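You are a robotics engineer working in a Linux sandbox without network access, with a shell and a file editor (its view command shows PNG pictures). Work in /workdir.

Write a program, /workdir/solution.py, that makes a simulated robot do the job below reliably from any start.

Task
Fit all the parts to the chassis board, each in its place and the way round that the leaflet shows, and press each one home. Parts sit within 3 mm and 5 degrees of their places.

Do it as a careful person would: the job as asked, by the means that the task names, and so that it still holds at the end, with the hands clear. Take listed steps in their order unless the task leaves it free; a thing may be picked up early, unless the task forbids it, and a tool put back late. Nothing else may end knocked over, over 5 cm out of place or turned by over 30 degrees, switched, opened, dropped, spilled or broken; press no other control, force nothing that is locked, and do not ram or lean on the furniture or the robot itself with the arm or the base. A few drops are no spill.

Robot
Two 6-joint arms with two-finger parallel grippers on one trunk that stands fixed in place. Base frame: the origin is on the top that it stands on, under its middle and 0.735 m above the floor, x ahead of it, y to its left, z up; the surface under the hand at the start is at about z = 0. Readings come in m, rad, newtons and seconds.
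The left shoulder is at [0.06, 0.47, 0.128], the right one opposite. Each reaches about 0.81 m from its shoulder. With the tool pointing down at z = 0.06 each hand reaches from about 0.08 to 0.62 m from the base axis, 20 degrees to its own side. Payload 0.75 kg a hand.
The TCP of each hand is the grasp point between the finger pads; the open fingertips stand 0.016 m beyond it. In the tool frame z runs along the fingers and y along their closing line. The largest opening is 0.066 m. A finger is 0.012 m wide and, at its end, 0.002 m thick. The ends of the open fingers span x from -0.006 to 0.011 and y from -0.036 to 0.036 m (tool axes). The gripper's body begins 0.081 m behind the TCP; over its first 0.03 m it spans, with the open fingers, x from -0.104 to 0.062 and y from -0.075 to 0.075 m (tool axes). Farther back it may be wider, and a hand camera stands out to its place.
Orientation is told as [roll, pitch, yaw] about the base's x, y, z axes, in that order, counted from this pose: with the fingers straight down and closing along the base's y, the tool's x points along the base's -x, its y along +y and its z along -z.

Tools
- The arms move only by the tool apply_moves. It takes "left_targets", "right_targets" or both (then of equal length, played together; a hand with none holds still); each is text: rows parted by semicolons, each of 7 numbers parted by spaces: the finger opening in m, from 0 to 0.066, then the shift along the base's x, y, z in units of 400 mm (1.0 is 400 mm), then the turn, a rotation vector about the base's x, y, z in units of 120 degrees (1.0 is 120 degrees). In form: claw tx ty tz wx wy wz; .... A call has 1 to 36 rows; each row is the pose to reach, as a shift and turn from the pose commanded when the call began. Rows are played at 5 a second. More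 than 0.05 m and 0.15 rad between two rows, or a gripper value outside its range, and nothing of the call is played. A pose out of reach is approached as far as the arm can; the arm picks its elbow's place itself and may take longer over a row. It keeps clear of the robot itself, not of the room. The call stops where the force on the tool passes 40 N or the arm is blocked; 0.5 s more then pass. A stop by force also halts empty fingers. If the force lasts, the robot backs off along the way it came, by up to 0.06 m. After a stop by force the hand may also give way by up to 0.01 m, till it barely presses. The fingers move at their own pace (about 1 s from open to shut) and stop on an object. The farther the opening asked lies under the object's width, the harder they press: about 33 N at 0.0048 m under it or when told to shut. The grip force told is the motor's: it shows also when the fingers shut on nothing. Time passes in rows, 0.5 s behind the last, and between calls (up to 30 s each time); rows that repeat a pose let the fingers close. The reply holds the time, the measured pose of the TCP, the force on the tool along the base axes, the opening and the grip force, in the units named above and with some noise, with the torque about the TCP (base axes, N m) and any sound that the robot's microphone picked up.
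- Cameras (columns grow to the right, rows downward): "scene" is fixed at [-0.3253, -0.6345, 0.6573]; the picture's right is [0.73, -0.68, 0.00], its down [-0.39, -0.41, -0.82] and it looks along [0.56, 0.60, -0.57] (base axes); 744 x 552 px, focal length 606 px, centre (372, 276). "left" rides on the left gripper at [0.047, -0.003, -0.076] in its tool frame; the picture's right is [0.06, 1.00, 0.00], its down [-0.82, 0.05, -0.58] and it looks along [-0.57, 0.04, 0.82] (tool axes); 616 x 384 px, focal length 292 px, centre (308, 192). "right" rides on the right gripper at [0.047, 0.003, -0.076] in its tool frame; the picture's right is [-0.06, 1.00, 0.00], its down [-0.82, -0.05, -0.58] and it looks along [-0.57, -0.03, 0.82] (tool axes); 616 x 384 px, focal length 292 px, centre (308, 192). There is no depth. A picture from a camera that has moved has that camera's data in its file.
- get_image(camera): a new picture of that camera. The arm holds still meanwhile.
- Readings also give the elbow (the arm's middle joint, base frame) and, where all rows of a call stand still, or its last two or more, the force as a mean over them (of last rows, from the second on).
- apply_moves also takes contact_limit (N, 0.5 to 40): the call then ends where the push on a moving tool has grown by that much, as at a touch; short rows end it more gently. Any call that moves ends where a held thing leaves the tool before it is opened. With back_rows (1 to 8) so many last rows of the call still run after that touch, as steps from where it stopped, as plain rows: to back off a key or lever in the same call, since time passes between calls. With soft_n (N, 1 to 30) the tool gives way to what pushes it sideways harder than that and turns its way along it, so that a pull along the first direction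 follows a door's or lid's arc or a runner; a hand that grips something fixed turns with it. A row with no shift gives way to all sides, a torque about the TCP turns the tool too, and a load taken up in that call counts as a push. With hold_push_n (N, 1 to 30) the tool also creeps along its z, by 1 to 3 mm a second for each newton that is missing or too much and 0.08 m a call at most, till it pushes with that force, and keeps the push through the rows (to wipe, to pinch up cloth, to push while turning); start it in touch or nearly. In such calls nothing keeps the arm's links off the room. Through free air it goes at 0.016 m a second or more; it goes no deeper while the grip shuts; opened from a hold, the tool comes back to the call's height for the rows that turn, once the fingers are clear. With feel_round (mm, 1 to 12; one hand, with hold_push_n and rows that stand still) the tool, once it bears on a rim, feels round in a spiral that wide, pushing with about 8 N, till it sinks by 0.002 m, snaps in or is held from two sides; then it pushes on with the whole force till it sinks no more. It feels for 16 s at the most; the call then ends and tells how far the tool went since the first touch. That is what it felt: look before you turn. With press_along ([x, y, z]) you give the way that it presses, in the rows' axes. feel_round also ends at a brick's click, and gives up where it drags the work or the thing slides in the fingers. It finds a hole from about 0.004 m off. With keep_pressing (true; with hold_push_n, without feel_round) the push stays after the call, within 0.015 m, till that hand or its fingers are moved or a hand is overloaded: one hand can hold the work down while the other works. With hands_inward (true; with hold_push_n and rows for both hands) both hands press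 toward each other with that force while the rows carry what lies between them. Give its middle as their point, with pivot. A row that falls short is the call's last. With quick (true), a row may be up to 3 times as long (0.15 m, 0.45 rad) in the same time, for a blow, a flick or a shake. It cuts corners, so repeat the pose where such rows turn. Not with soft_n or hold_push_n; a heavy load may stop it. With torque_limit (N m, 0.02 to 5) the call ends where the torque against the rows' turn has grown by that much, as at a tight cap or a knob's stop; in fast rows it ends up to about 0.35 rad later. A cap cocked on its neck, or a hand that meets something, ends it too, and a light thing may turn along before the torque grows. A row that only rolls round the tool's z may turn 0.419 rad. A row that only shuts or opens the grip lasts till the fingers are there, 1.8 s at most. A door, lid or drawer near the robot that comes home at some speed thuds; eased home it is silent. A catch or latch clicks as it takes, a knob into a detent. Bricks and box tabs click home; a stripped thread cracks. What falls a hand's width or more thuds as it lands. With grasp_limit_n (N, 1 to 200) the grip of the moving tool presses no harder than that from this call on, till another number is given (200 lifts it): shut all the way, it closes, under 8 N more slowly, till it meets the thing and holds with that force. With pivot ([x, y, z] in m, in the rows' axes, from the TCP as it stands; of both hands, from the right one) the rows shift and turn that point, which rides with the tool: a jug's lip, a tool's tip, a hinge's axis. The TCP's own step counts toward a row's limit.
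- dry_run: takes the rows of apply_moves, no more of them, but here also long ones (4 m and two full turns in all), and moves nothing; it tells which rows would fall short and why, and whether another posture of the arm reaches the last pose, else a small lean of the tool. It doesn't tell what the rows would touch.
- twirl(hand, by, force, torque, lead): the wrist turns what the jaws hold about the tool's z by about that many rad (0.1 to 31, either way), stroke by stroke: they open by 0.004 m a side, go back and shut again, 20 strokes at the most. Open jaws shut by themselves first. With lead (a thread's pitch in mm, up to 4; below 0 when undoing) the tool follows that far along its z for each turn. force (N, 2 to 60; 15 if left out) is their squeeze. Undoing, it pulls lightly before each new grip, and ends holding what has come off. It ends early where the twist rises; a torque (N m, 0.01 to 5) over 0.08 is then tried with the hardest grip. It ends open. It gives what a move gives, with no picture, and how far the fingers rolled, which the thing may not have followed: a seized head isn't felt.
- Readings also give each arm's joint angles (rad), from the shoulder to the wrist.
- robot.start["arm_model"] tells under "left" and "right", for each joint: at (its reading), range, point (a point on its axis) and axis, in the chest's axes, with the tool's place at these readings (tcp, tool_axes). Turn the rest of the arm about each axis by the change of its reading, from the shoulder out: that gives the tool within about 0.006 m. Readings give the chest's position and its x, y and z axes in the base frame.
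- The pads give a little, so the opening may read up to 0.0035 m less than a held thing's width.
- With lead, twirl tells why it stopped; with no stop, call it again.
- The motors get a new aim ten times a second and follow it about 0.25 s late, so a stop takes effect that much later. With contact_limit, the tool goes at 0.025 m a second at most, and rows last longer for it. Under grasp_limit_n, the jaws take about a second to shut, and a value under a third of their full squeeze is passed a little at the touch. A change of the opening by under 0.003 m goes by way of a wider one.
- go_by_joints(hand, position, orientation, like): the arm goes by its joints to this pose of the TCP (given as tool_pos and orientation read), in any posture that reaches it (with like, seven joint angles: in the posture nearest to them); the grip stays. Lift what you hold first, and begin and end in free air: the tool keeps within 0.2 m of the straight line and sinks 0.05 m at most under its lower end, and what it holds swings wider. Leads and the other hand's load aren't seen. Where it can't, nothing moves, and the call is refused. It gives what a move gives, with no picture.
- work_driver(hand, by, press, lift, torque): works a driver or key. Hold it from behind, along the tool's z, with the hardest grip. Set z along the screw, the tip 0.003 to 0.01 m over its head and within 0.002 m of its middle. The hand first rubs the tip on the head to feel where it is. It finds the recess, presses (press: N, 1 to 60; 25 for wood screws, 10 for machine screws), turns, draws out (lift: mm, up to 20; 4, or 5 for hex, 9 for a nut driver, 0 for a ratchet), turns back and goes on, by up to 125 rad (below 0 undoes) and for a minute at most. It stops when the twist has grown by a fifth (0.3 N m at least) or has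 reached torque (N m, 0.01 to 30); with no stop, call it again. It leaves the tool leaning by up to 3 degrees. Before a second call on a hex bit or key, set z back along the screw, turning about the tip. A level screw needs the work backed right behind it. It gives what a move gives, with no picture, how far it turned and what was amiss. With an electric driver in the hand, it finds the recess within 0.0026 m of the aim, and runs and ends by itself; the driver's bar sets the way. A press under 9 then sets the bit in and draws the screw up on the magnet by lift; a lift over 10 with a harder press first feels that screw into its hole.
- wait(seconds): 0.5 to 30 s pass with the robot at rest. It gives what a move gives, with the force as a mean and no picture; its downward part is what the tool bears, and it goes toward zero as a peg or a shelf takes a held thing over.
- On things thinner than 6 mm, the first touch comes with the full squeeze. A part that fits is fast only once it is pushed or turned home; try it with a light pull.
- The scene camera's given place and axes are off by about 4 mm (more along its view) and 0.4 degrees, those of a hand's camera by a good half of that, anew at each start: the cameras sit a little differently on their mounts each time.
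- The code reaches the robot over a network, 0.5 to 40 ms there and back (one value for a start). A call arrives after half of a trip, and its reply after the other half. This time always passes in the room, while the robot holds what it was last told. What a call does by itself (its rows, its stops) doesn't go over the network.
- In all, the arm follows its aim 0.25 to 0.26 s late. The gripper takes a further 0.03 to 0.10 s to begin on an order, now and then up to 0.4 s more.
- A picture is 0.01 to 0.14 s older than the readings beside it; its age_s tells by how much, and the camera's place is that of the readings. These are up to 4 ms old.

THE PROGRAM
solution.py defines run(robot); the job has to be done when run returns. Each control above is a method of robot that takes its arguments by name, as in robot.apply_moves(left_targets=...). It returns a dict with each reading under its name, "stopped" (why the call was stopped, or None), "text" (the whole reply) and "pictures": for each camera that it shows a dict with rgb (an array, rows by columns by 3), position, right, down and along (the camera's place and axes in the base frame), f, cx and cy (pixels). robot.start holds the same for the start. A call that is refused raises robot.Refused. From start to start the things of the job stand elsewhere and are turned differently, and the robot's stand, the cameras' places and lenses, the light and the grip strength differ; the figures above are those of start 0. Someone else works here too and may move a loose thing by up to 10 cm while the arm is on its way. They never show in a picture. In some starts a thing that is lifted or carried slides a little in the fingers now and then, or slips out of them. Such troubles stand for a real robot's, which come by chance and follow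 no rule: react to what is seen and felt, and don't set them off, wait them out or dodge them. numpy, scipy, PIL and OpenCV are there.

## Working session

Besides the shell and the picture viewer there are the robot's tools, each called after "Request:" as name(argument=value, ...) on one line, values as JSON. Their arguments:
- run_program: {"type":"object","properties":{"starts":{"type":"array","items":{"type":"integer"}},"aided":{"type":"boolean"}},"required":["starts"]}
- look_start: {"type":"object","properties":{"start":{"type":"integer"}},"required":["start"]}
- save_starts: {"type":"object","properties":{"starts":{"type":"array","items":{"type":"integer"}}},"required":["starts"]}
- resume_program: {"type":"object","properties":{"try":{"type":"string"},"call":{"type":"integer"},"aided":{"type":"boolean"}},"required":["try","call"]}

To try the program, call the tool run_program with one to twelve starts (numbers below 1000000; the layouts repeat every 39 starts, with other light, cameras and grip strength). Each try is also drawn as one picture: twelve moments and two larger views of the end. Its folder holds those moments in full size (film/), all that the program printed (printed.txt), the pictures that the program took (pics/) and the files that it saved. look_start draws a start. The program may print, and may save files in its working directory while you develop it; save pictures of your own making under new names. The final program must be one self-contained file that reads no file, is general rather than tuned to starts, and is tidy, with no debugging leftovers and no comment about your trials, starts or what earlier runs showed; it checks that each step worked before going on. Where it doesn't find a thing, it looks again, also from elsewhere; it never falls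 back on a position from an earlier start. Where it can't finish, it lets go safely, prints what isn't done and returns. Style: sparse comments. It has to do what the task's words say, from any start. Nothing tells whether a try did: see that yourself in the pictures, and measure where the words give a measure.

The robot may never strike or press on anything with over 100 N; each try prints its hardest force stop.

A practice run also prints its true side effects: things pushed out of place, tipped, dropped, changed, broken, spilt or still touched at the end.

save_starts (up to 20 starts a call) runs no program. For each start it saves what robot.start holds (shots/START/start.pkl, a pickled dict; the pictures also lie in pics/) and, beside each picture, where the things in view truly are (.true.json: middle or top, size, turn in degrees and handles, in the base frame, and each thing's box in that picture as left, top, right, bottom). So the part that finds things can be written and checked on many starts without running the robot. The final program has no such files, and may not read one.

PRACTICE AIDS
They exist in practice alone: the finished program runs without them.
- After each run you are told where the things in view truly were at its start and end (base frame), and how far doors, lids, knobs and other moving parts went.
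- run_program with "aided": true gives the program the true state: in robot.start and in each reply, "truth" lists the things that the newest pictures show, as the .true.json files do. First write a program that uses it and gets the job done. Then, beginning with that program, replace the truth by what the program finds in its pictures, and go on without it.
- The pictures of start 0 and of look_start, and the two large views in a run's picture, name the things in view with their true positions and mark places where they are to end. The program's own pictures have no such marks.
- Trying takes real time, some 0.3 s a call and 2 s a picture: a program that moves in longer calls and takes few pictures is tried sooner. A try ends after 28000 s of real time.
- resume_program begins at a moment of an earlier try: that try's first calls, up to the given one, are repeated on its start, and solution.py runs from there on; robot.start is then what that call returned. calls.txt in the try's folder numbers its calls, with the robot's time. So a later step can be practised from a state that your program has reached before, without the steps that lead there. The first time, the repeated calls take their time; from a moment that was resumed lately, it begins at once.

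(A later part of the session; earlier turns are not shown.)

```bash
cd /workdir/dev; cat kin.py; cat cal.py; cat holes.py; cat show.py; cat crops.py
```

```text
import numpy as np, pickle, time, cv2, sys, os
from scipy.spatial.transform import Rotation as Rot
HANDS=('left','right')
SIDE={'left':-1.,'right':1.}
DOWN=np.diag([-1.,1,-1])
LINK_TOOL=np.array([[0,0,1.],[0,1,0],[-1,0,0]])
UP_X,UP_Z,FORE,HANDLEN=0.05955,0.3,0.3,0.1998
QLO=np.array([-3.054,-1.815,0.035-np.pi/2,-3.054,-1.83,-3.054]); QHI=np.array([3.054,1.2217,3.1067-np.pi/2,3.054,2.199,3.054])
def rx(a): c,s=np.cos(a),np.sin(a); return np.array([[1,0,0],[0,c,-s],[0,s,c]])
def ry(a): c,s=np.cos(a),np.sin(a); return np.array([[c,0,s],[0,1,0],[-s,0,c]])
def rz(a): c,s=np.cos(a),np.sin(a); return np.array([[c,-s,0],[s,c,0],[0,0,1]])
def pose(R=None,p=(0,0,0)):
    T=np.eye(4); T[:3,3]=p
    if R is not None: T[:3,:3]=R
    return T
def inv(T): return pose(T[:3,:3].T,-T[:3,:3].T@T[:3,3])
def rpy2R(o): return rz(o[2])@ry(o[1])@rx(o[0])@DOWN
def shoulder(h): return np.array([0.06,-0.47*SIDE[h],0.128])
def fk(h,q):
    R=rz(q[0])@ry(q[1]); p=shoulder(h)+R@[UP_X,0,UP_Z]
    R=R@ry(q[2]); p=p+R[:,0]*FORE
    R=R@rx(q[3])@ry(q[4])@rx(q[5])
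    return pose(R@LINK_TOOL,p+R[:,0]*HANDLEN)
def ik(h,T,m=0.06):
    w=T[:3,3]-HANDLEN*T[:3,2]-shoulder(h)
    a=np.arctan2(w[1],w[0]); r=np.hypot(w[0],w[1]); d=np.linalg.norm(w); U=np.hypot(UP_X,UP_Z)
    if d>0.594 or d<0.1: return None
    e=np.arctan2(w[2],r); up=e+np.arccos((U*U+d*d-FORE**2)/(2*U*d)); fo=e-np.arccos((FORE**2+d*d-U*U)/(2*FORE*d))
    b=np.arctan2(UP_Z,UP_X)-up
    M=(rz(a)@ry(-fo)).T@T[:3,:3]@LINK_TOOL.T
    q=np.array([a,b,-fo-b,np.arctan2(M[1,0],-M[2,0]),np.arccos(np.clip(M[0,0],-1,1)),np.arctan2(M[0,1],M[0,2])])
    return q if (q>QLO+m).all() and (q<QHI-m).all() and q[4]>0.25 else None
def qof(rep,h):
    j=rep[h+'_joint angles']; s=SIDE[h]
    return np.array([s*j[0],j[1],j[3]-np.pi/2,s*j[4],j[5],s*j[6]])
def Tof(rep,h): return pose(rpy2R(rep[h+'_orientation']),rep[h+'_tool_pos'])
def camT(p): 
    R=np.array([p['right'],p['down'],p['along']]).T; u,_,v=np.linalg.svd(R)
    return pose(u@v,p['position'])
class B:
    def __init__(s,robot):
        s.r=robot; s.last=robot.start; s.log=[]
        s.c={h:Tof(s.last,h) for h in HANDS}
        s.w={h:0.066 for h in HANDS}
        s.X={h:inv(Tof(s.last,h))@camT(s.last['pictures'][h]) for h in HANDS}
        s.log.append(('start',{},s.last,dict(s.c),None))
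    def call(s,name,tag=None,**kw):
        rep=getattr(s.r,name)(**kw)
        s.log.append((name,kw,rep,dict(s.c),tag))
        if 'left_tool_pos' in rep: s.last=rep
        return rep
    def save(s): pickle.dump(s.log,open('log.pkl','wb'))
    def rows(s,h,Ts,**kw):
        rep=None
        while Ts:
            c=s.c[h]; rows=[]
            for T in Ts[:36]:
                rv=Rot.from_matrix(T[:3,:3]@c[:3,:3].T).as_rotvec()
                if np.linalg.norm(rv)>1.5: break
                rows.append([s.w[h],*((T[:3,3]-c[:3,3])/0.4),*(rv/np.radians(120))]); s.c[h]=T
            Ts=Ts[len(rows):]
            rep=s.call('apply_moves',**{h+'_targets':';'.join(' '.join('%.6f'%v for v in r) for r in rows)},**kw)
            odd={k:v for k,v in rep.items() if not k.startswith(('left_','right_','chest','left joints','right joints','stops so','stopped in')) and k not in('text','truth','pictures','t') and v}
            if odd: print(len(s.log)-1,odd)
            if rep['stopped'] or any('out of reach' in k for k in rep): s.c[h]=Tof(rep,h); break
        return rep
    def joint(s,h,T,w=None,hold=0,**kw):
        q1=ik(h,T); q0=ik(h,s.c[h],-1)
        if q0 is None: q0=qof(s.last,h)
        if q1 is None: return None
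        if w is not None: s.w[h]=w
        n=1
        while True:
            Ts=[s.c[h]]+[fk(h,q0+(q1-q0)*k/n) for k in range(1,n+1)]
            if all(np.linalg.norm(a[:3,3]-b[:3,3])<0.045 and Rot.from_matrix(a[:3,:3]@b[:3,:3].T).magnitude()<0.125 for a,b in zip(Ts,Ts[1:])): break
            n+=1
        return s.rows(h,Ts[1:]+[Ts[-1]]*hold,**kw)
    def line(s,h,T,w=None,step=0.04,hold=0,**kw):
        if w is not None: s.w[h]=w
        c=s.c[h]; d=T[:3,3]-c[:3,3]; rv=Rot.from_matrix(T[:3,:3]@c[:3,:3].T).as_rotvec()
        n=int(max(1,np.ceil(np.linalg.norm(d)/step),np.ceil(np.linalg.norm(rv)/0.125)))
        return s.rows(h,[pose(Rot.from_rotvec(rv*k/n).as_matrix()@c[:3,:3],c[:3,3]+d*k/n) for k in list(range(1,n+1))+[n]*hold],**kw)
    def pic(s,c,tag=None): return s.call('get_image',tag=tag,camera=c)
    def lookpose(s,h,p,R,dist,off=0.25):
        X=s.X[h]; d=R@X[:3,:3]@[0,-np.sin(off),np.cos(off)]
        return pose(R,np.array(p)-dist*d-R@X[:3,3])
GP=np.array([[x,y,-.081] for x in(-.104,.062) for y in(-.075,.075)]+[[0,.036,.016],[0,-.036,.016],[.05,0,-.22],[-.05,0,-.22],[0,.05,-.22],[0,-.05,-.22]])
def safe(T,zmin=0.085,xl=0.46):
    P=GP@T[:3,:3].T+T[:3,3]
    return (P[:,2]>zmin).all() and ((P[:,0]<xl+0.3*P[:,2])|(abs(P[:,1])>.34)).all() and ((P[:,0]>0.07)|(abs(P[:,1])>.1)).all() and (np.hypot(P[:,0]-.06,abs(P[:,1])-.47)>.11).all()
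def safepath(b,h,T,**kw):
    q1=ik(h,T); q0=ik(h,b.c[h],-1)
    if q0 is None: q0=qof(b.last,h)
    return q1 is not None and all(safe(fk(h,q0+(q1-q0)*k/12),**kw) for k in range(12,1,-1))
def things(rep):
    t=rep.get('truth',[]); t=t['things'] if isinstance(t,dict) else t
    return {a['name']:a for a in t}
from ba5 import *
def adj(T):
    R=T[:3,:3]; A=np.zeros((6,6)); A[:3,:3]=A[3:,3:]=R; A[:3,3:]=np.cross(T[:3,3],R.T).T; return A
def jac(h,q):
    ax,P,_=chain(h,q); return np.c_[np.cross(P,ax),ax].T
SIG=np.r_[[.015,.015,.015,.04,.04,.04],[.003]*3,[.008]*3,[.0012,.0012,.004],[.003]*3]
class Cal:
    def __init__(s,F,P):
        s.X={}; s.x={h:np.zeros(18) for h in HANDS}; s.P=P
        for h in HANDS:
            X=Xnom(h); D=np.array([log6(inv(X)@inv(Tof(f['rep'],h))@f['C']) for f in F if f['h']==h]); s.X[h]=X@exp6(np.median(D,0))
    def base(s,h): S=pose(None,shoulder(h)); return S@exp6(s.x[h][6:12])@inv(S)
    def tool(s,h,T): return s.base(h)@fk(h,ik(h,T,-1)+s.x[h][:6])
    def mount(s,h): return s.X[h]@exp6(s.x[h][12:])
    def cam(s,f): h=f['h']; return s.tool(h,f['C']@inv(s.X[h]))@s.mount(h)
    def fit(s,F):
        F=[f for f in F if ik(f['h'],f['C']@inv(s.X[f['h']]),-1) is not None]
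        for it in range(8):
            A=np.zeros((39,39)); g=np.zeros(39); E=[]
            for k,h in enumerate(HANDS): A[18*k:18*k+18,18*k:18*k+18]=np.diag(SIG**-2); g[18*k:18*k+18]=-s.x[h]/SIG**2
            for f in F:
                h=f['h']; k=HANDS.index(h); C=s.cam(f); q=ik(h,f['C']@inv(s.X[h]),-1)+s.x[h][:6]
                J=np.zeros((6,39)); J[:,18*k:18*k+18]=np.c_[adj(inv(C)@s.base(h))@jac(h,q),adj(inv(C)@pose(None,shoulder(h))),np.eye(6)]; J[:,36:]=-adj(inv(C)@s.P)[:,[0,1,5]]
                e=log6(inv(C)@s.P@f['Cb'])
                if 'S' not in f:
                    Jp=np.array([(proj(f['Cb']@exp6(v*1e-6),H[f['ids']])-proj(f['Cb'],H[f['ids']])).ravel()*1e6 for v in np.eye(6)]).T
                    f['S']=np.linalg.inv(Jp.T@Jp/.1**2)
                W=np.linalg.inv(f['S']+np.diag([.0002**2]*3+[.0008**2]*3)); m=e@W@e; E.append(m); W=W/(1+m/20 if it>2 else 1)
                A+=J.T@W@J; g+=J.T@W@e
            d=np.linalg.solve(A,g)
            for k,h in enumerate(HANDS): s.x[h]=s.x[h]+d[18*k:18*k+18]
            s.P=s.P@pose(rz(d[38]),[d[36],d[37],0])
        return np.median(E),len(F)
def calib(runs,tags=('cal',None)):
    F=[f for r in runs for f in frames('../runs/'+r) if f['h']!='scene']
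    b=F[0]['truth']['chassis board']; P=pose(rz(np.radians(b['yaw'])),[*b['centre'][:2],0.038])@pose(None,[.004,0,0])
    c=Cal(F,P); G=[f for f in F if f['tag'] in tags and locate(f,P)]; print(runs,c.fit(G),log6(inv(P)@c.P)[[0,1,5]]*1000)
    return c,F
from kin import *
from scipy import ndimage as ndi
np.set_printoptions(precision=4,suppress=True,linewidth=170)
K=np.array([[291.5,0,307.5],[0,291.5,191.5],[0,0,1]])
def things(rep):
    t=rep.get('truth',[]); t=t['things'] if isinstance(t,dict) else t
    return {a['name']:a for a in t}
def planeH(C,P,res,x0,y1,K=K):
    M=inv(C)@P
    return K@M[:3,[0,1,3]]@np.array([[res,0,x0],[0,-res,y1],[0,0,1]])
def rect(img,C,P,res=0.0005,x0=-.17,y1=.13,size=(680,520),K=K):
    return cv2.warpPerspective(img,planeH(C,P,res,x0,y1,K),size,flags=cv2.INTER_CUBIC|cv2.WARP_INVERSE_MAP)
def holes(img,C,P):
    r=rect(img,C,P).astype(np.float32)+4
    g=np.hypot(*np.mgrid[-9:10,-9:10])*0.5
    def ring(a,b): k=(np.clip((b-g)*2+.5,0,1)*np.clip((g-a)*2+.5,0,1)).astype(np.float32); return cv2.filter2D(r,-1,k/k.sum())
    c,m,o=ring(-1,1.3),ring(1.8,2.7),ring(3.3,4.3)
    s1=1-c[...,0]/m[...,0]; s2=(m[...,2]-o[...,2])/o[...,0]
    s=np.clip(s1,0,1)*np.clip(s2,0,1)*(o[...,0]>1.5*o[...,2])*(o[...,0]>50)
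    s1=cv2.GaussianBlur(s1,(0,0),1.0)
    pk=np.argwhere((s1==ndi.maximum_filter(s1,9))&(s>0.035)&(s1>0.2)); out=[]
    for y,x in pk:
        if not(0<y<519 and 0<x<679): continue
        dx=(s1[y,x-1]-s1[y,x+1])/(2*(s1[y,x-1]+s1[y,x+1]-2*s1[y,x])-1e-9);dy=(s1[y-1,x]-s1[y+1,x])/(2*(s1[y-1,x]+s1[y+1,x]-2*s1[y,x])-1e-9)
        out.append([x+dx,y+dy,1])
    out=np.array(out).reshape(-1,3); px=out@planeH(C,P,.0005,-.17,.13).T
    return np.c_[out[:,0]*.0005-.17,.13-out[:,1]*.0005],px[:,:2]/px[:,2:]
def frames(run):
    L=pickle.load(open(run+'/log.pkl','rb')); out=[]; last=None
    for i,(n,k,r,c,tag) in enumerate(L):
        if 'left_tool_pos' in r: last=r
        for h,p in r.get('pictures',{}).items():
            out.append(dict(i=i,h=h,img=p['rgb'],C=camT(p),rep=last,cmd=c.get(h),tag=tag,truth=things(r),f=p['f']))
    return out
if __name__=='__main__':
    F=[f for f in frames('../runs/005_start0') if f['h']!='scene']
    b=F[0]['truth']['chassis board']; P=pose(rz(np.radians(b['yaw'])),[*b['centre'][:2],0.031])
    ims=[]
    for f in (F[2],F[3],F[4],F[42]):
        im=rect(f['img'],f['C'],P); xy,px=holes(f['img'],f['C'],P)
        for x,y in xy: cv2.circle(im,(int((x+.17)/.0005),int((.13-y)/.0005)),9,(0,0,255),1)
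        ims.append(im); 
        if len(ims)in(1,2): print((xy*1000).round(0).astype(int).tolist())
    sys.path.insert(0,'..'); from mont import mont; mont(ims,'../tmp/m.png')
from crops import *
D=pickle.load(open('../tmp/crops.pkl','rb')); ims=[]; m=int(sys.argv[1])
for a in sys.argv[2:]:
    n=[k for k in D if a in k][0]; v=sorted(D[n],key=lambda v:-v[0])[:max(m,16)]
    for i in np.linspace(0,len(v)-1,m).round().astype(int):
        _,s,k,im=v[i]; cv2.putText(im,f'{s}:{k}',(3,14),0,.5,(255,255,0)); ims.append(im)
mont(ims,'../tmp/m.png',6)
from cal import *
sys.path.insert(0,'..'); from mont import mont
SHARP={(0,'right'):2.6,(35,'left'):3.9,(35,'right'):2.8,(21,'left'):3.6,(21,'right'):3.1,(15,'left'):3.4,(15,'right'):2.8,(20,'left'):2.7,(20,'right'):4.1,(29,'left'):2.3,(29,'right'):3.8,(5,'left'):2.7,(5,'right'):3.3,(8,'left'):2.5,(8,'right'):2.0,(14,'left'):2.6,(14,'right'):2.8}
def crop(f,p,span,n=310):
    C=f['W']; z=np.array(p)-C[:3,3]; d=np.linalg.norm(z); z/=d; x=np.cross(z,[0,0,1.]); x/=np.linalg.norm(x); R=np.c_[x,np.cross(z,x),z]
    Kv=np.array([[n*d/span,0,n/2-.5],[0,n*d/span,n/2-.5],[0,0,1]])
    im=cv2.warpPerspective(f['img'],K@C[:3,:3].T@R@np.linalg.inv(Kv),(n,n),flags=cv2.INTER_CUBIC|cv2.WARP_INVERSE_MAP)
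    return (255*(im/max(150,np.percentile(im,99.5))).clip(0,1)**.7).astype(np.uint8)
if __name__=='__main__':
    D={}
    for s in (0,35,21,15,20,29,5,8,14):
        P,F=pickle.load(open(f'../tmp/008_start{s}.pkl','rb'))
        for k,f in enumerate(F):
            n=f['tag']
            if n in (None,'cal','survey','leaflet'): continue
            t=f['all'].get(n)
            if t is None: continue
            D.setdefault(n,[]).append((SHARP[s,f['h']],s,k,crop(f,t['centre'],np.linalg.norm(t['size'])*1.05)))
    pickle.dump(D,open('../tmp/crops.pkl','wb')); print({n:len(v) for n,v in D.items()})
```

```bash
cd /workdir/dev; cat explore_base.py | head -150; cat ../solution.py | tail -80; cat ba3.py | head -40; python3 show.py 12 silver gold
```

```text
import numpy as np, pickle, time, cv2, sys, os
from scipy.spatial.transform import Rotation as Rot
HANDS=('left','right')
SIDE={'left':-1.,'right':1.}
DOWN=np.diag([-1.,1,-1])
LINK_TOOL=np.array([[0,0,1.],[0,1,0],[-1,0,0]])
UP_X,UP_Z,FORE,HANDLEN=0.05955,0.3,0.3,0.1998
QLO=np.array([-3.054,-1.815,0.035-np.pi/2,-3.054,-1.83,-3.054]); QHI=np.array([3.054,1.2217,3.1067-np.pi/2,3.054,2.199,3.054])
def rx(a): c,s=np.cos(a),np.sin(a); return np.array([[1,0,0],[0,c,-s],[0,s,c]])
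def ry(a): c,s=np.cos(a),np.sin(a); return np.array([[c,0,s],[0,1,0],[-s,0,c]])
def rz(a): c,s=np.cos(a),np.sin(a); return np.array([[c,-s,0],[s,c,0],[0,0,1]])
def pose(R=None,p=(0,0,0)):
    T=np.eye(4); T[:3,3]=p
    if R is not None: T[:3,:3]=R
    return T
def inv(T): return pose(T[:3,:3].T,-T[:3,:3].T@T[:3,3])
def rpy2R(o): return rz(o[2])@ry(o[1])@rx(o[0])@DOWN
def shoulder(h): return np.array([0.06,-0.47*SIDE[h],0.128])
def fk(h,q):
    R=rz(q[0])@ry(q[1]); p=shoulder(h)+R@[UP_X,0,UP_Z]
    R=R@ry(q[2]); p=p+R[:,0]*FORE
    R=R@rx(q[3])@ry(q[4])@rx(q[5])
    return pose(R@LINK_TOOL,p+R[:,0]*HANDLEN)
def ik(h,T,m=0.06):
    w=T[:3,3]-HANDLEN*T[:3,2]-shoulder(h)
    a=np.arctan2(w[1],w[0]); r=np.hypot(w[0],w[1]); d=np.linalg.norm(w); U=np.hypot(UP_X,UP_Z)
    if d>0.594 or d<0.1: return None
    e=np.arctan2(w[2],r); up=e+np.arccos((U*U+d*d-FORE**2)/(2*U*d)); fo=e-np.arccos((FORE**2+d*d-U*U)/(2*FORE*d))
    b=np.arctan2(UP_Z,UP_X)-up
    M=(rz(a)@ry(-fo)).T@T[:3,:3]@LINK_TOOL.T
    q=np.array([a,b,-fo-b,np.arctan2(M[1,0],-M[2,0]),np.arccos(np.clip(M[0,0],-1,1)),np.arctan2(M[0,1],M[0,2])])
    return q if (q>QLO+m).all() and (q<QHI-m).all() and q[4]>0.25 else None
def qof(rep,h):
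    j=rep[h+'_joint angles']; s=SIDE[h]
    return np.array([s*j[0],j[1],j[3]-np.pi/2,s*j[4],j[5],s*j[6]])
def Tof(rep,h): return pose(rpy2R(rep[h+'_orientation']),rep[h+'_tool_pos'])
def camT(p): 
    R=np.array([p['right'],p['down'],p['along']]).T; u,_,v=np.linalg.svd(R)
    return pose(u@v,p['position'])
class B:
    def __init__(s,robot):
        s.r=robot; s.last=robot.start; s.log=[]
        s.c={h:Tof(s.last,h) for h in HANDS}
        s.w={h:0.066 for h in HANDS}
        s.X={h:inv(Tof(s.last,h))@camT(s.last['pictures'][h]) for h in HANDS}
        s.log.append(('start',{},s.last,dict(s.c),None))
    def call(s,name,tag=None,**kw):
        rep=getattr(s.r,name)(**kw)
        s.log.append((name,kw,rep,dict(s.c),tag))
        if 'left_tool_pos' in rep: s.last=rep
        return rep
    def save(s): pickle.dump(s.log,open('log.pkl','wb'))
    def rows(s,h,Ts,**kw):
        rep=None
        while Ts:
            c=s.c[h]; rows=[]
            for T in Ts[:36]:
                rv=Rot.from_matrix(T[:3,:3]@c[:3,:3].T).as_rotvec()
                if np.linalg.norm(rv)>1.5: break
                rows.append([s.w[h],*((T[:3,3]-c[:3,3])/0.4),*(rv/np.radians(120))]); s.c[h]=T
            Ts=Ts[len(rows):]
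            rep=s.call('apply_moves',**{h+'_targets':';'.join(' '.join('%.6f'%v for v in r) for r in rows)},**kw)
            odd={k:v for k,v in rep.items() if not k.startswith(('left_','right_','chest','left joints','right joints','stops so','stopped in')) and k not in('text','truth','pictures','t') and v}
            if odd: print(len(s.log)-1,odd)
            if rep['stopped'] or any('out of reach' in k for k in rep): s.c[h]=Tof(rep,h); break
        return rep
    def joint(s,h,T,w=None,hold=0,**kw):
        q1=ik(h,T); q0=ik(h,s.c[h],-1)
        if q0 is None: q0=qof(s.last,h)
        if q1 is None: return None
        if w is not None: s.w[h]=w
        n=1
        while True:
            Ts=[s.c[h]]+[fk(h,q0+(q1-q0)*k/n) for k in range(1,n+1)]
            if all(np.linalg.norm(a[:3,3]-b[:3,3])<0.045 and Rot.from_matrix(a[:3,:3]@b[:3,:3].T).magnitude()<0.125 for a,b in zip(Ts,Ts[1:])): break
            n+=1
        return s.rows(h,Ts[1:]+[Ts[-1]]*hold,**kw)
    def line(s,h,T,w=None,step=0.04,hold=0,**kw):
        if w is not None: s.w[h]=w
        c=s.c[h]; d=T[:3,3]-c[:3,3]; rv=Rot.from_matrix(T[:3,:3]@c[:3,:3].T).as_rotvec()
        n=int(max(1,np.ceil(np.linalg.norm(d)/step),np.ceil(np.linalg.norm(rv)/0.125)))
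        return s.rows(h,[pose(Rot.from_rotvec(rv*k/n).as_matrix()@c[:3,:3],c[:3,3]+d*k/n) for k in list(range(1,n+1))+[n]*hold],**kw)
    def pic(s,c,tag=None): return s.call('get_image',tag=tag,camera=c)
    def lookpose(s,h,p,R,dist,off=0.25):
        X=s.X[h]; d=R@X[:3,:3]@[0,-np.sin(off),np.cos(off)]
        return pose(R,np.array(p)-dist*d-R@X[:3,3])
GP=np.array([[x,y,-.081] for x in(-.104,.062) for y in(-.075,.075)]+[[0,.036,.016],[0,-.036,.016],[.05,0,-.22],[-.05,0,-.22],[0,.05,-.22],[0,-.05,-.22]])
def safe(T,zmin=0.085,xl=0.46):
    P=GP@T[:3,:3].T+T[:3,3]
    return (P[:,2]>zmin).all() and ((P[:,0]<xl+0.3*P[:,2])|(abs(P[:,1])>.34)).all() and ((P[:,0]>0.07)|(abs(P[:,1])>.1)).all() and (np.hypot(P[:,0]-.06,abs(P[:,1])-.47)>.11).all()
def safepath(b,h,T,**kw):
    q1=ik(h,T); q0=ik(h,b.c[h],-1)
    if q0 is None: q0=qof(b.last,h)
    return q1 is not None and all(safe(fk(h,q0+(q1-q0)*k/12),**kw) for k in range(12,1,-1))
def things(rep):
    t=rep.get('truth',[]); t=t['things'] if isinstance(t,dict) else t
    return {a['name']:a for a in t}
from scipy import ndimage as ndi
np.set_printoptions(precision=4,suppress=True,linewidth=170)
K=np.array([[291.5,0,307.5],[0,291.5,191.5],[0,0,1]])
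def things(rep):
    t=rep.get('truth',[]); t=t['things'] if isinstance(t,dict) else t
    return {a['name']:a for a in t}
def planeH(C,P,res,x0,y1,K=K):
    M=inv(C)@P
    return K@M[:3,[0,1,3]]@np.array([[res,0,x0],[0,-res,y1],[0,0,1]])
def rect(img,C,P,res=0.0005,x0=-.17,y1=.13,size=(680,520),K=K):
    return cv2.warpPerspective(img,planeH(C,P,res,x0,y1,K),size,flags=cv2.INTER_CUBIC|cv2.WARP_INVERSE_MAP)
def holes(img,C,P):
    r=rect(img,C,P).astype(np.float32)+4
    g=np.hypot(*np.mgrid[-9:10,-9:10])*0.5
    def ring(a,b): k=(np.clip((b-g)*2+.5,0,1)*np.clip((g-a)*2+.5,0,1)).astype(np.float32); return cv2.filter2D(r,-1,k/k.sum())
    c,m,o=ring(-1,1.3),ring(1.8,2.7),ring(3.3,4.3)
    s1=1-c[...,0]/m[...,0]; s2=(m[...,2]-o[...,2])/o[...,0]
    s=np.clip(s1,0,1)*np.clip(s2,0,1)*(o[...,0]>1.5*o[...,2])*(o[...,0]>50)
    s1=cv2.GaussianBlur(s1,(0,0),1.0)
    pk=np.argwhere((s1==ndi.maximum_filter(s1,9))&(s>0.035)&(s1>0.2)); out=[]
    for y,x in pk:
        if not(0<y<519 and 0<x<679): continue
        dx=(s1[y,x-1]-s1[y,x+1])/(2*(s1[y,x-1]+s1[y,x+1]-2*s1[y,x])-1e-9);dy=(s1[y-1,x]-s1[y+1,x])/(2*(s1[y-1,x]+s1[y+1,x]-2*s1[y,x])-1e-9)
        out.append([x+dx,y+dy,1])
    out=np.array(out).reshape(-1,3); px=out@planeH(C,P,.0005,-.17,.13).T
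    return np.c_[out[:,0]*.0005-.17,.13-out[:,1]*.0005],px[:,:2]/px[:,2:]
def frames(run):
    L=pickle.load(open(run+'/log.pkl','rb')); out=[]; last=None
    for i,(n,k,r,c,tag) in enumerate(L):
        if 'left_tool_pos' in r: last=r
        for h,p in r.get('pictures',{}).items():
            out.append(dict(i=i,h=h,img=p['rgb'],C=camT(p),rep=last,cmd=c.get(h),tag=tag,truth=things(r),f=p['f']))
    return out
from scipy.optimize import least_squares
H0=np.array([[-116.5,23],[-87.5,23],[-60,23],[-39,23],[-13.5,23],[12.5,23],[38.5,23],[60.5,23],[-117,-29],[-106,-29],[-69,-29],[-59,-29],[-28,-29],[-4,-29],[-120,-74],[-104,-74],[-26.5,-74],[-13.5,-74],[17.5,-74],[27.5,-74]])/1000
def exp6(v): return pose(Rot.from_rotvec(v[3:]).as_matrix(),v[:3])
def log6(T): return np.r_[T[:3,3],Rot.from_matrix(T[:3,:3]).as_rotvec()]
def match(xy):
    a=xy@[1,1j]; b=H0@[1,1j]; best=(0,None)
    for i in range(len(a)):
      for j in range(i):
        if abs(a[i]-a[j])<0.05: continue
        s=(b[:,None]-b[None])/(a[i]-a[j])
        for k,l in np.argwhere((abs(s-1)<0.17)&(abs(b-a[i])<0.05)[:,None]):
            D=abs(((a-a[i])*s[k,l]+b[k])[:,None]-b); sc=np.clip(1-(D.min(0)/.004)**2,0,1).sum()
            if sc>best[0]: best=(sc,D)
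    if best[0]<5: return None
    D=best[1]; ids=np.where(D.min(0)<.0035)[0]; m=D.argmin(0)[ids]
    return ids,m
def proj(C,X,K=K):
    Y=(X-C[:3,3])@C[:3,:3]@K.T; return Y[:,:2]/Y[:,2:]
def Xnom(h):
    s=-SIDE[h]; a=np.array([-0.574,0.0347*s,0.818]); r=np.array([0.06*s,0.9982,0]); a/=np.linalg.norm(a); r-=a*(a@r); r/=np.linalg.norm(r)
                if 'S' not in f:
                    Jp=np.array([(proj(f['Cb']@exp6(v*1e-6),H[f['ids']])-proj(f['Cb'],H[f['ids']])).ravel()*1e6 for v in np.eye(6)]).T
                    f['S']=np.linalg.inv(Jp.T@Jp/.1**2)
                W=np.linalg.inv(f['S']+np.diag([.0002**2]*3+[.0008**2]*3)); m=e@W@e; E.append(m); W=W/(1+m/20 if it>2 else 1)
                A+=J.T@W@J; g+=J.T@W@e
            d=np.linalg.solve(A,g)
            for k,h in enumerate(HANDS): s.x[h]=s.x[h]+d[18*k:18*k+18]
            s.P=s.P@pose(rz(d[38]),[d[36],d[37],0])
        return np.median(E),len(F)
def calib(runs,tags=('cal',None)):
    F=[f for r in runs for f in frames('../runs/'+r) if f['h']!='scene']
    b=F[0]['truth']['chassis board']; P=pose(rz(np.radians(b['yaw'])),[*b['centre'][:2],0.038])@pose(None,[.004,0,0])
    c=Cal(F,P); G=[f for f in F if f['tag'] in tags and locate(f,P)]; print(runs,c.fit(G),log6(inv(P)@c.P)[[0,1,5]]*1000)
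    return c,F
CHIP={.41:(.495,.2275),.588:(.204,.361),.558:(.276,.319),.58:(.401,.446),.19:(.231,.299),.379:(.295,.5),.184:(.1825,.345),.325:(.3675,.531),.563:(.362,.445)}
def grid(x,y,z,d=12): return np.stack(np.meshgrid(*[np.linspace(a,b,int((b-a)/d)+2) for a,b in(x,y,z)]),-1).reshape(-1,3)
GQ=np.concatenate([grid((-22,20),(-77,77),(-100,-70)),grid((38,58),(-10,10),(-91,-72)),grid((-112,-62),(-24,24),(-144,-91)),grid((-38,31),(-30,30),(-230,-84),20)]+[grid(x,y,z)*[1,s,1] for s in(-1,1) for x,y,z in(((-8,11),(33,43),(-10,16)),((-24,27),(37,60),(-70,-25)))])/1000
def run(robot):
    b=B(robot); t0=time.time(); rng=np.random.default_rng(2); TH=things(robot.start)
    c=np.array(TH['chassis board']['centre']); c[2]=0.038; g=np.array(TH['green module card']['centre']); cal=None
    P=pose(rz(np.radians(TH['chassis board']['yaw'])),c)@pose(None,[.004,0,0])
    TH['short chip']=dict(name='short chip',centre=[*CHIP[TH['flyback transformer']['centre'][0]],.01],size=[.034,.015,.014],foot_top_z=[0,.03])
    def clear(T,m):
        Q=GQ@T[:3,:3].T+T[:3,3]; x,y,z=Q.T
        if (z<.026+m).any() or ((abs(y-g[1]+.28)<.21+m)&(x>g[0]+.06-m+.42*z)).any() or (x>.68).any() or ((x<.07)&(abs(y)<.1)).any() or (np.hypot(x-.06,abs(y)-.47)<.115).any(): return False
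        Q=Q[z<.08+m]
        for t in TH.values():
            if t['size'][0]<.5 and ((np.hypot(*(Q[:,:2]-t['centre'][:2]).T)<np.linalg.norm(t['size'])/2+m)&(Q[:,2]<t['foot_top_z'][1]+m)).any(): return False
        return True
    def nom(h,T):
        if cal is None: return T
        q=ik(h,inv(cal.base(h))@T); return None if q is None else fk(h,q-cal.x[h][:6])
    def true(h,T): return T if cal is None else cal.tool(h,T)
    def free(h,A,Bq,m):
        q0,q1=ik(h,A,-1),ik(h,Bq); n=int(abs(q1-q0).max()/.06)+6
        return all(clear(fk(h,q) if cal is None else cal.base(h)@fk(h,q+cal.x[h][:6]),m) for q in np.linspace(q0,q1,n)[1:])
    def go(h,T,m):
        N=nom(h,T)
        if N is None or ik(h,N) is None or not clear(T,m): return False
        if free(h,b.c[h],N,m): b.joint(h,N,hold=1); return True
        for up in ([0,0,.04],[-.03,0,.08]):
            U=pose(None,up); A,C=U@b.c[h],U@N
            if ik(h,A) is not None and ik(h,C) is not None and free(h,A,C,m): b.joint(h,A); b.joint(h,C); b.joint(h,N,hold=1); return True
        return False
    def view(h,p,dist,off,ok,tag,m,tries=2500):
        for it in range(tries):
            v=rng.normal(size=(300,3)); v/=np.linalg.norm(v,axis=1)[:,None]; v=v[ok(v)]
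            if not len(v): continue
            v=v[0]; R=(Rot.from_rotvec(v*rng.uniform(0,7))*Rot.align_vectors([v],[b.X[h][:3,:3]@[0,-np.sin(off),np.cos(off)]])[0]).as_matrix()
            T=b.lookpose(h,p,R,dist[0]+(dist[1]-dist[0])*it/tries,off); q=ik(h,T)
            if q is None or abs(q-qof(b.last,h)).max()>1.5+it/200: continue
            if go(h,T,m): return b.pic(h,tag),v
        return None,None
    try:
        F=[]
        for h,o in (('left','right'),('right','left')):
            b.joint(o,pose(DOWN,[0.28,-0.47*SIDE[o],0.25]))
            for n in range(10):
                d=rng.uniform(.19,.26); r,v=view(h,c+[rng.uniform(-.03,.02),rng.uniform(-.02,.04),0],(d,d),.2,lambda v:v[:,2]<-.7,'cal',.045)
                p=r['pictures'][h]; F.append(dict(h=h,img=p['rgb'],C=camT(p),rep=b.last))
        k=Cal(F,P); k.fit([f for f in F if locate(f,P)]); cal=k
        for h,o in (('right','left'),('left','right')):
            assert go(o,pose(DOWN,[0.28,-0.47*SIDE[o],0.25]),.005)
            for x,y in ((.17,.1),(.2,.28),(.45,.1),(.48,.3),(.5,.48),(.33,.4),(.25,.5)):
                r,v=view(h,[x,-y*SIDE[h],0],(.28,.33),.3,lambda v:v[:,2]<-.9,'survey',.03)
                if r: TH.update(things(r))
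            done=set()
            while True:
                todo=[t for n,t in TH.items() if n not in done and max(t['size'])<.08 and t['centre'][1]*SIDE[h]<0]
                if not todo: break
                t=min(todo,key=lambda t:np.linalg.norm(t['centre']-b.c[h][:3,3])); done.add(t['name']); seen=np.array([[0,0,1.]])
                for k,(lo,hi) in enumerate(((-1,-.93),(-.9,-.7),(-.8,-.5),(-.8,-.5),(-.6,-.3))):
                    if 'card' in t['name'] and k<3: continue
                    r,v=view(h,TH[t['name']]['centre'],(.105,.17),.3,lambda v:(v[:,2]>lo)&(v[:,2]<hi)&((v@seen.T).max(1)<.8),t['name'],.016)
                    if r: TH.update(things(r)); seen=np.r_[seen,[v]]
            for y in (.15,.05,-.05):
                for z in (.05,.16):
                    view(h,[g[0]+.063+.46*z,g[1]-.28-y*SIDE[h],z],(.105,.17),.3,lambda v:v@[.9,0,-.43]>.93,'leaflet',.014)
        print('real',time.time()-t0,len(TH))
    finally: b.save()
from ba1 import *
ALL=pickle.load(open('../tmp/ba2.pkl','rb'))
def Xnom(h):
    s=-SIDE[h]; a=np.array([-0.574,0.0347*s,0.818]); r=np.array([0.06*s,0.9982,0]); a/=np.linalg.norm(a); r-=a*(a@r); r/=np.linalg.norm(r)
    return pose(np.c_[r,np.cross(a,r),a],[0.047,-0.003*s,-0.076])
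def chain(h,q):
    R=rz(q[0]); ax=[R[:,2],R[:,1],R[:,1]]; p=shoulder(h); P=[p,p]
    R=R@ry(q[1]); p=p+R@[UP_X,0,UP_Z]; R=R@ry(q[2]); P+=[p,p]; ax.append(R[:,0]); w=p+R[:,0]*FORE
    R=R@rx(q[3]); ax.append(R[:,1]); R=R@ry(q[4]); ax.append(R[:,0]); R=R@rx(q[5]); P+=[w,w]
    return np.array(ax),np.array(P),R
def grav(h,q):
    ax,P,R=chain(h,q)
    ms=[(1,0.79,P[1]+.68*(P[2]-P[1])),(2,0.32,P[2]+.35*(P[4]-P[2])),(3,0.41,P[2]+.84*(P[4]-P[2])),(4,0.115,P[4]+.047*R[:,0]),(5,0.70,P[4]+.115*R[:,0]+.024*R[:,2])]
    return np.array([sum(ax[j]@np.cross(c-P[j],[0,0,-9.81*m]) for k,m,c in ms if k>=j) for j in range(6)])
if __name__=='__main__':
  for s in (0,2,3):
   for h in HANDS:
    F=[f for f in ALL if f['s']==s and f['h']==h]; X=Xnom(h)
    D=np.array([log6(inv(X)@inv(Tof(f['rep'],h))@f['C']) for f in F]); X=X@exp6(D.mean(0))
    print(s,h,'X',D.mean(0)*1000,D.std(0)*1000)
    for f in F:
        f['q']=ik(h,f['C']@inv(X),-1); f['qt']=ik(h,f['P']@f['Cb']@inv(X),-1); f['qc']=ik(h,f['cmd'],-1)
    F=[f for f in F if f['q'] is not None and f['qt'] is not None]
    if s==2 and h=='left':
        for f in F[:24]: print(f['q'].round(2),((f['qt']-f['q'])*1000).round(0),((f['qc']-f['q'])*1000).round(0),grav(h,f['q']).round(2))
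    E=np.array([f['qt']-f['q'] for f in F])*1000; print('   ',E.mean(0).round(1),E.std(0).round(1))
```

View /workdir/tmp/m.png

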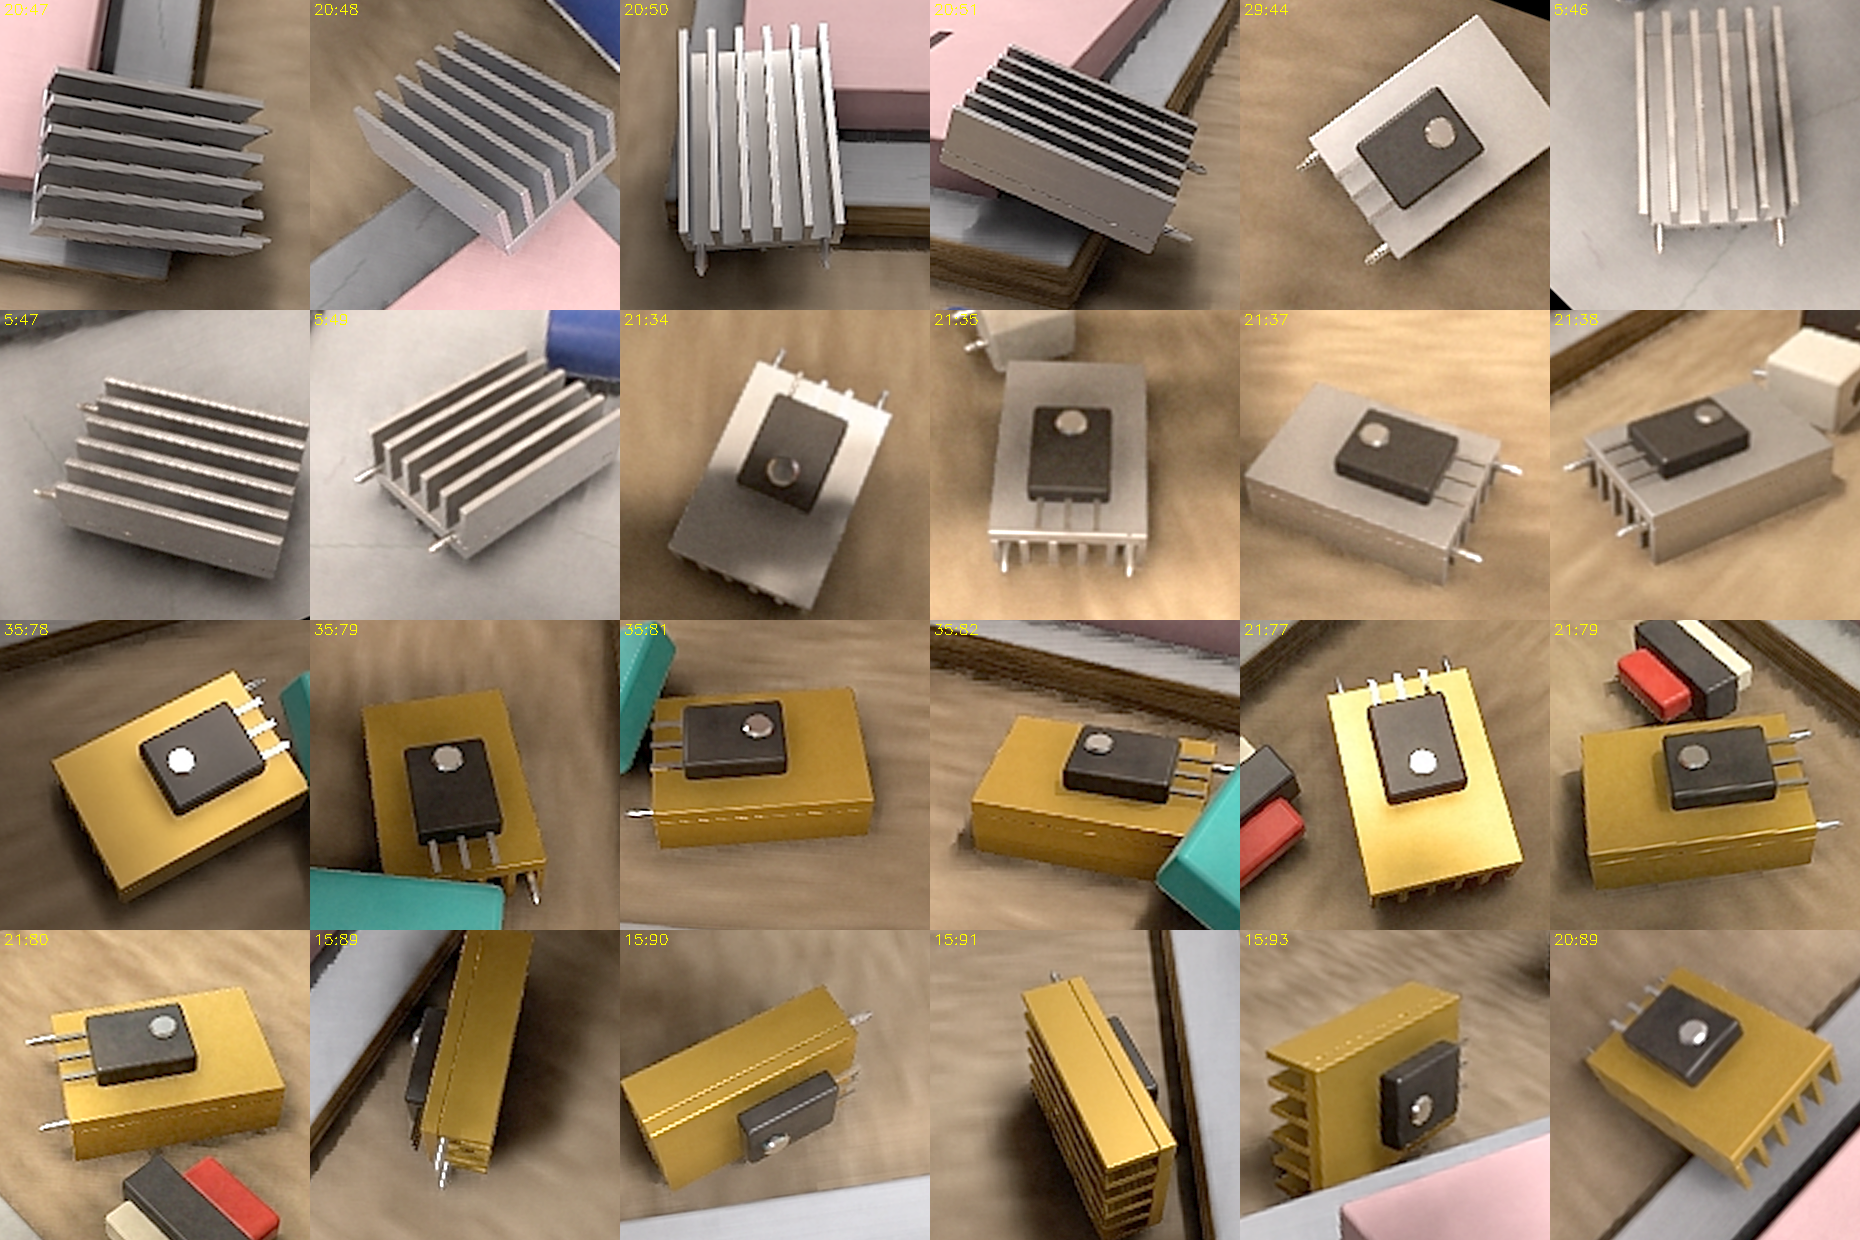

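View /workdir/tmp/board.png

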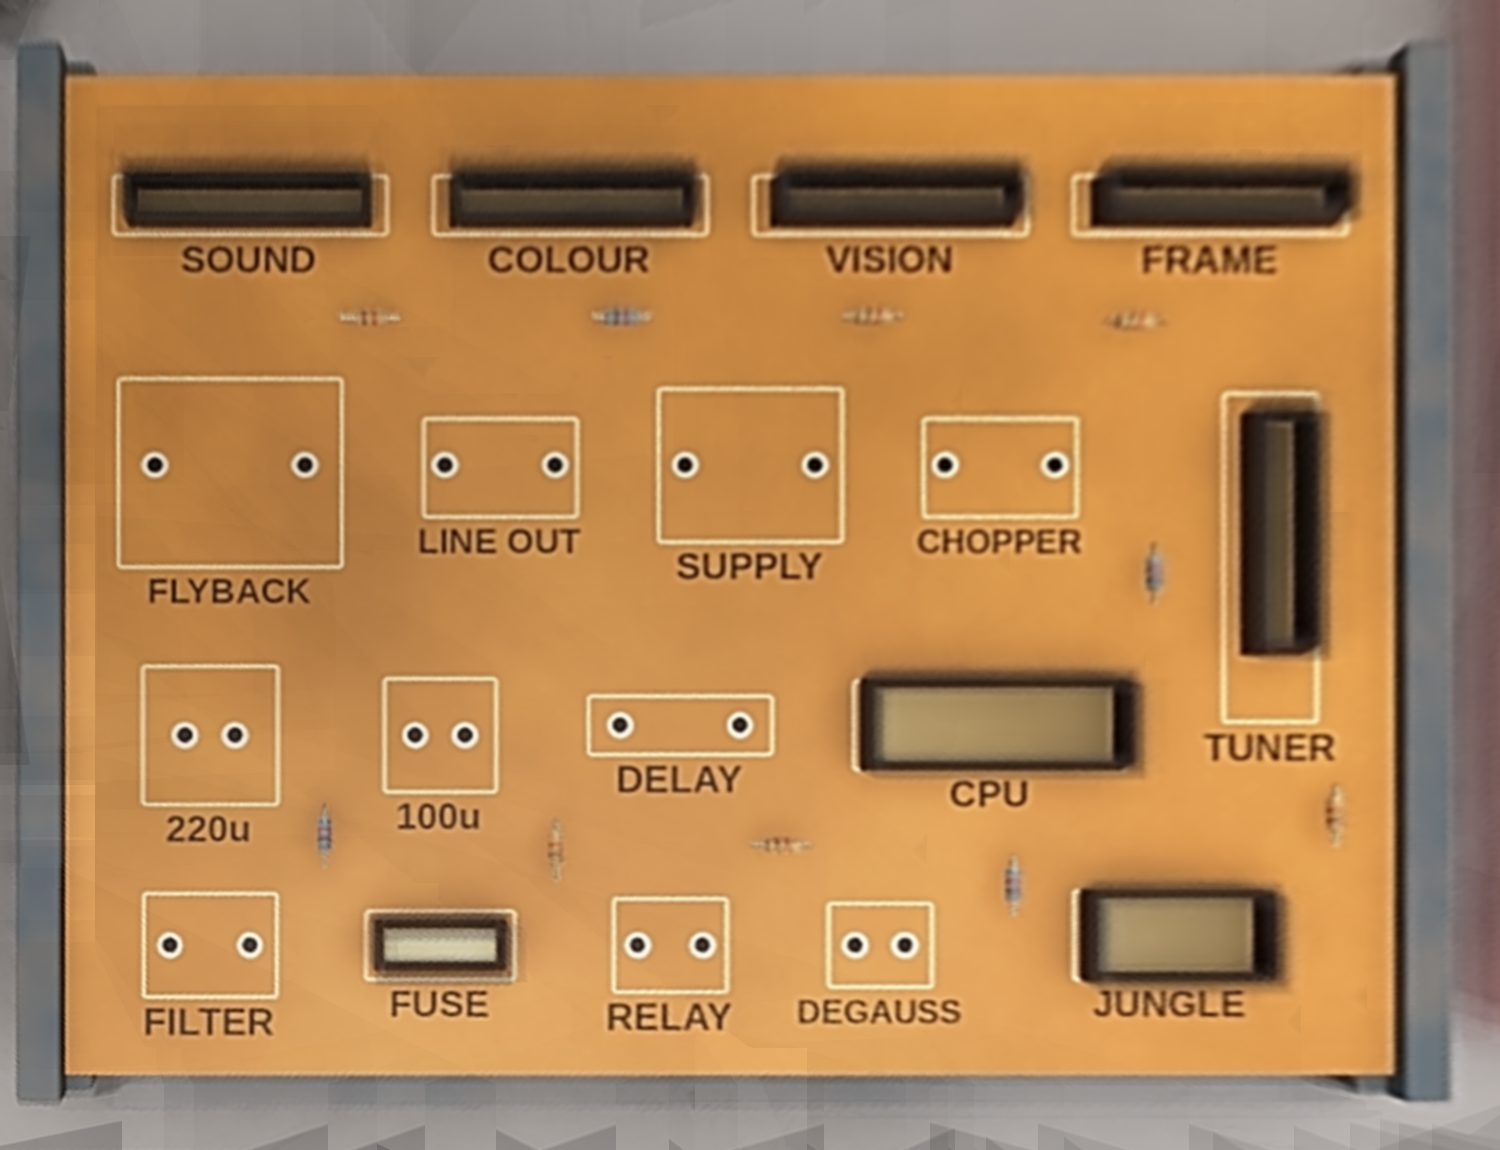

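View /workdir/start0/pics/000_scene.png

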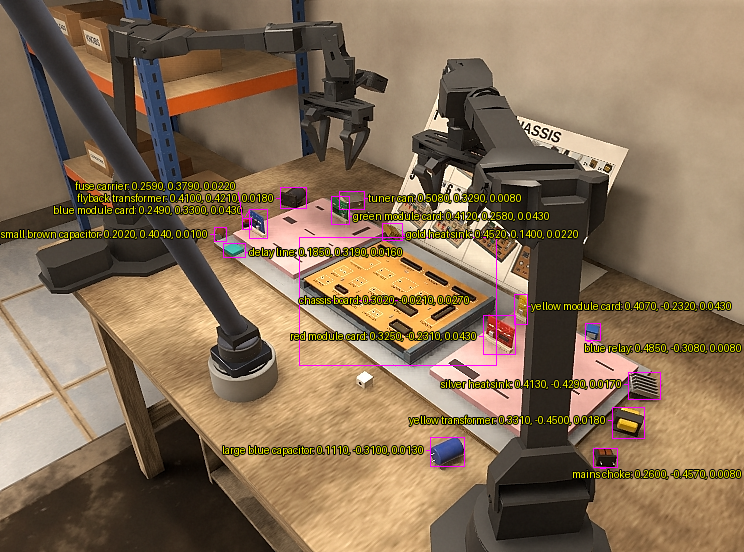

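```bash
cd /workdir/dev; python3 show.py 12 tuner "blue cap"; cp ../tmp/m.png ../tmp/m1.png; python3 show.py 6 "brown cap" delay relay thermis;  cp ../tmp/m.png ../tmp/m2.png; python3 show.py 12 choke fuse; cp ../tmp/m.png ../tmp/m3.png
```

```text
(no output)
```

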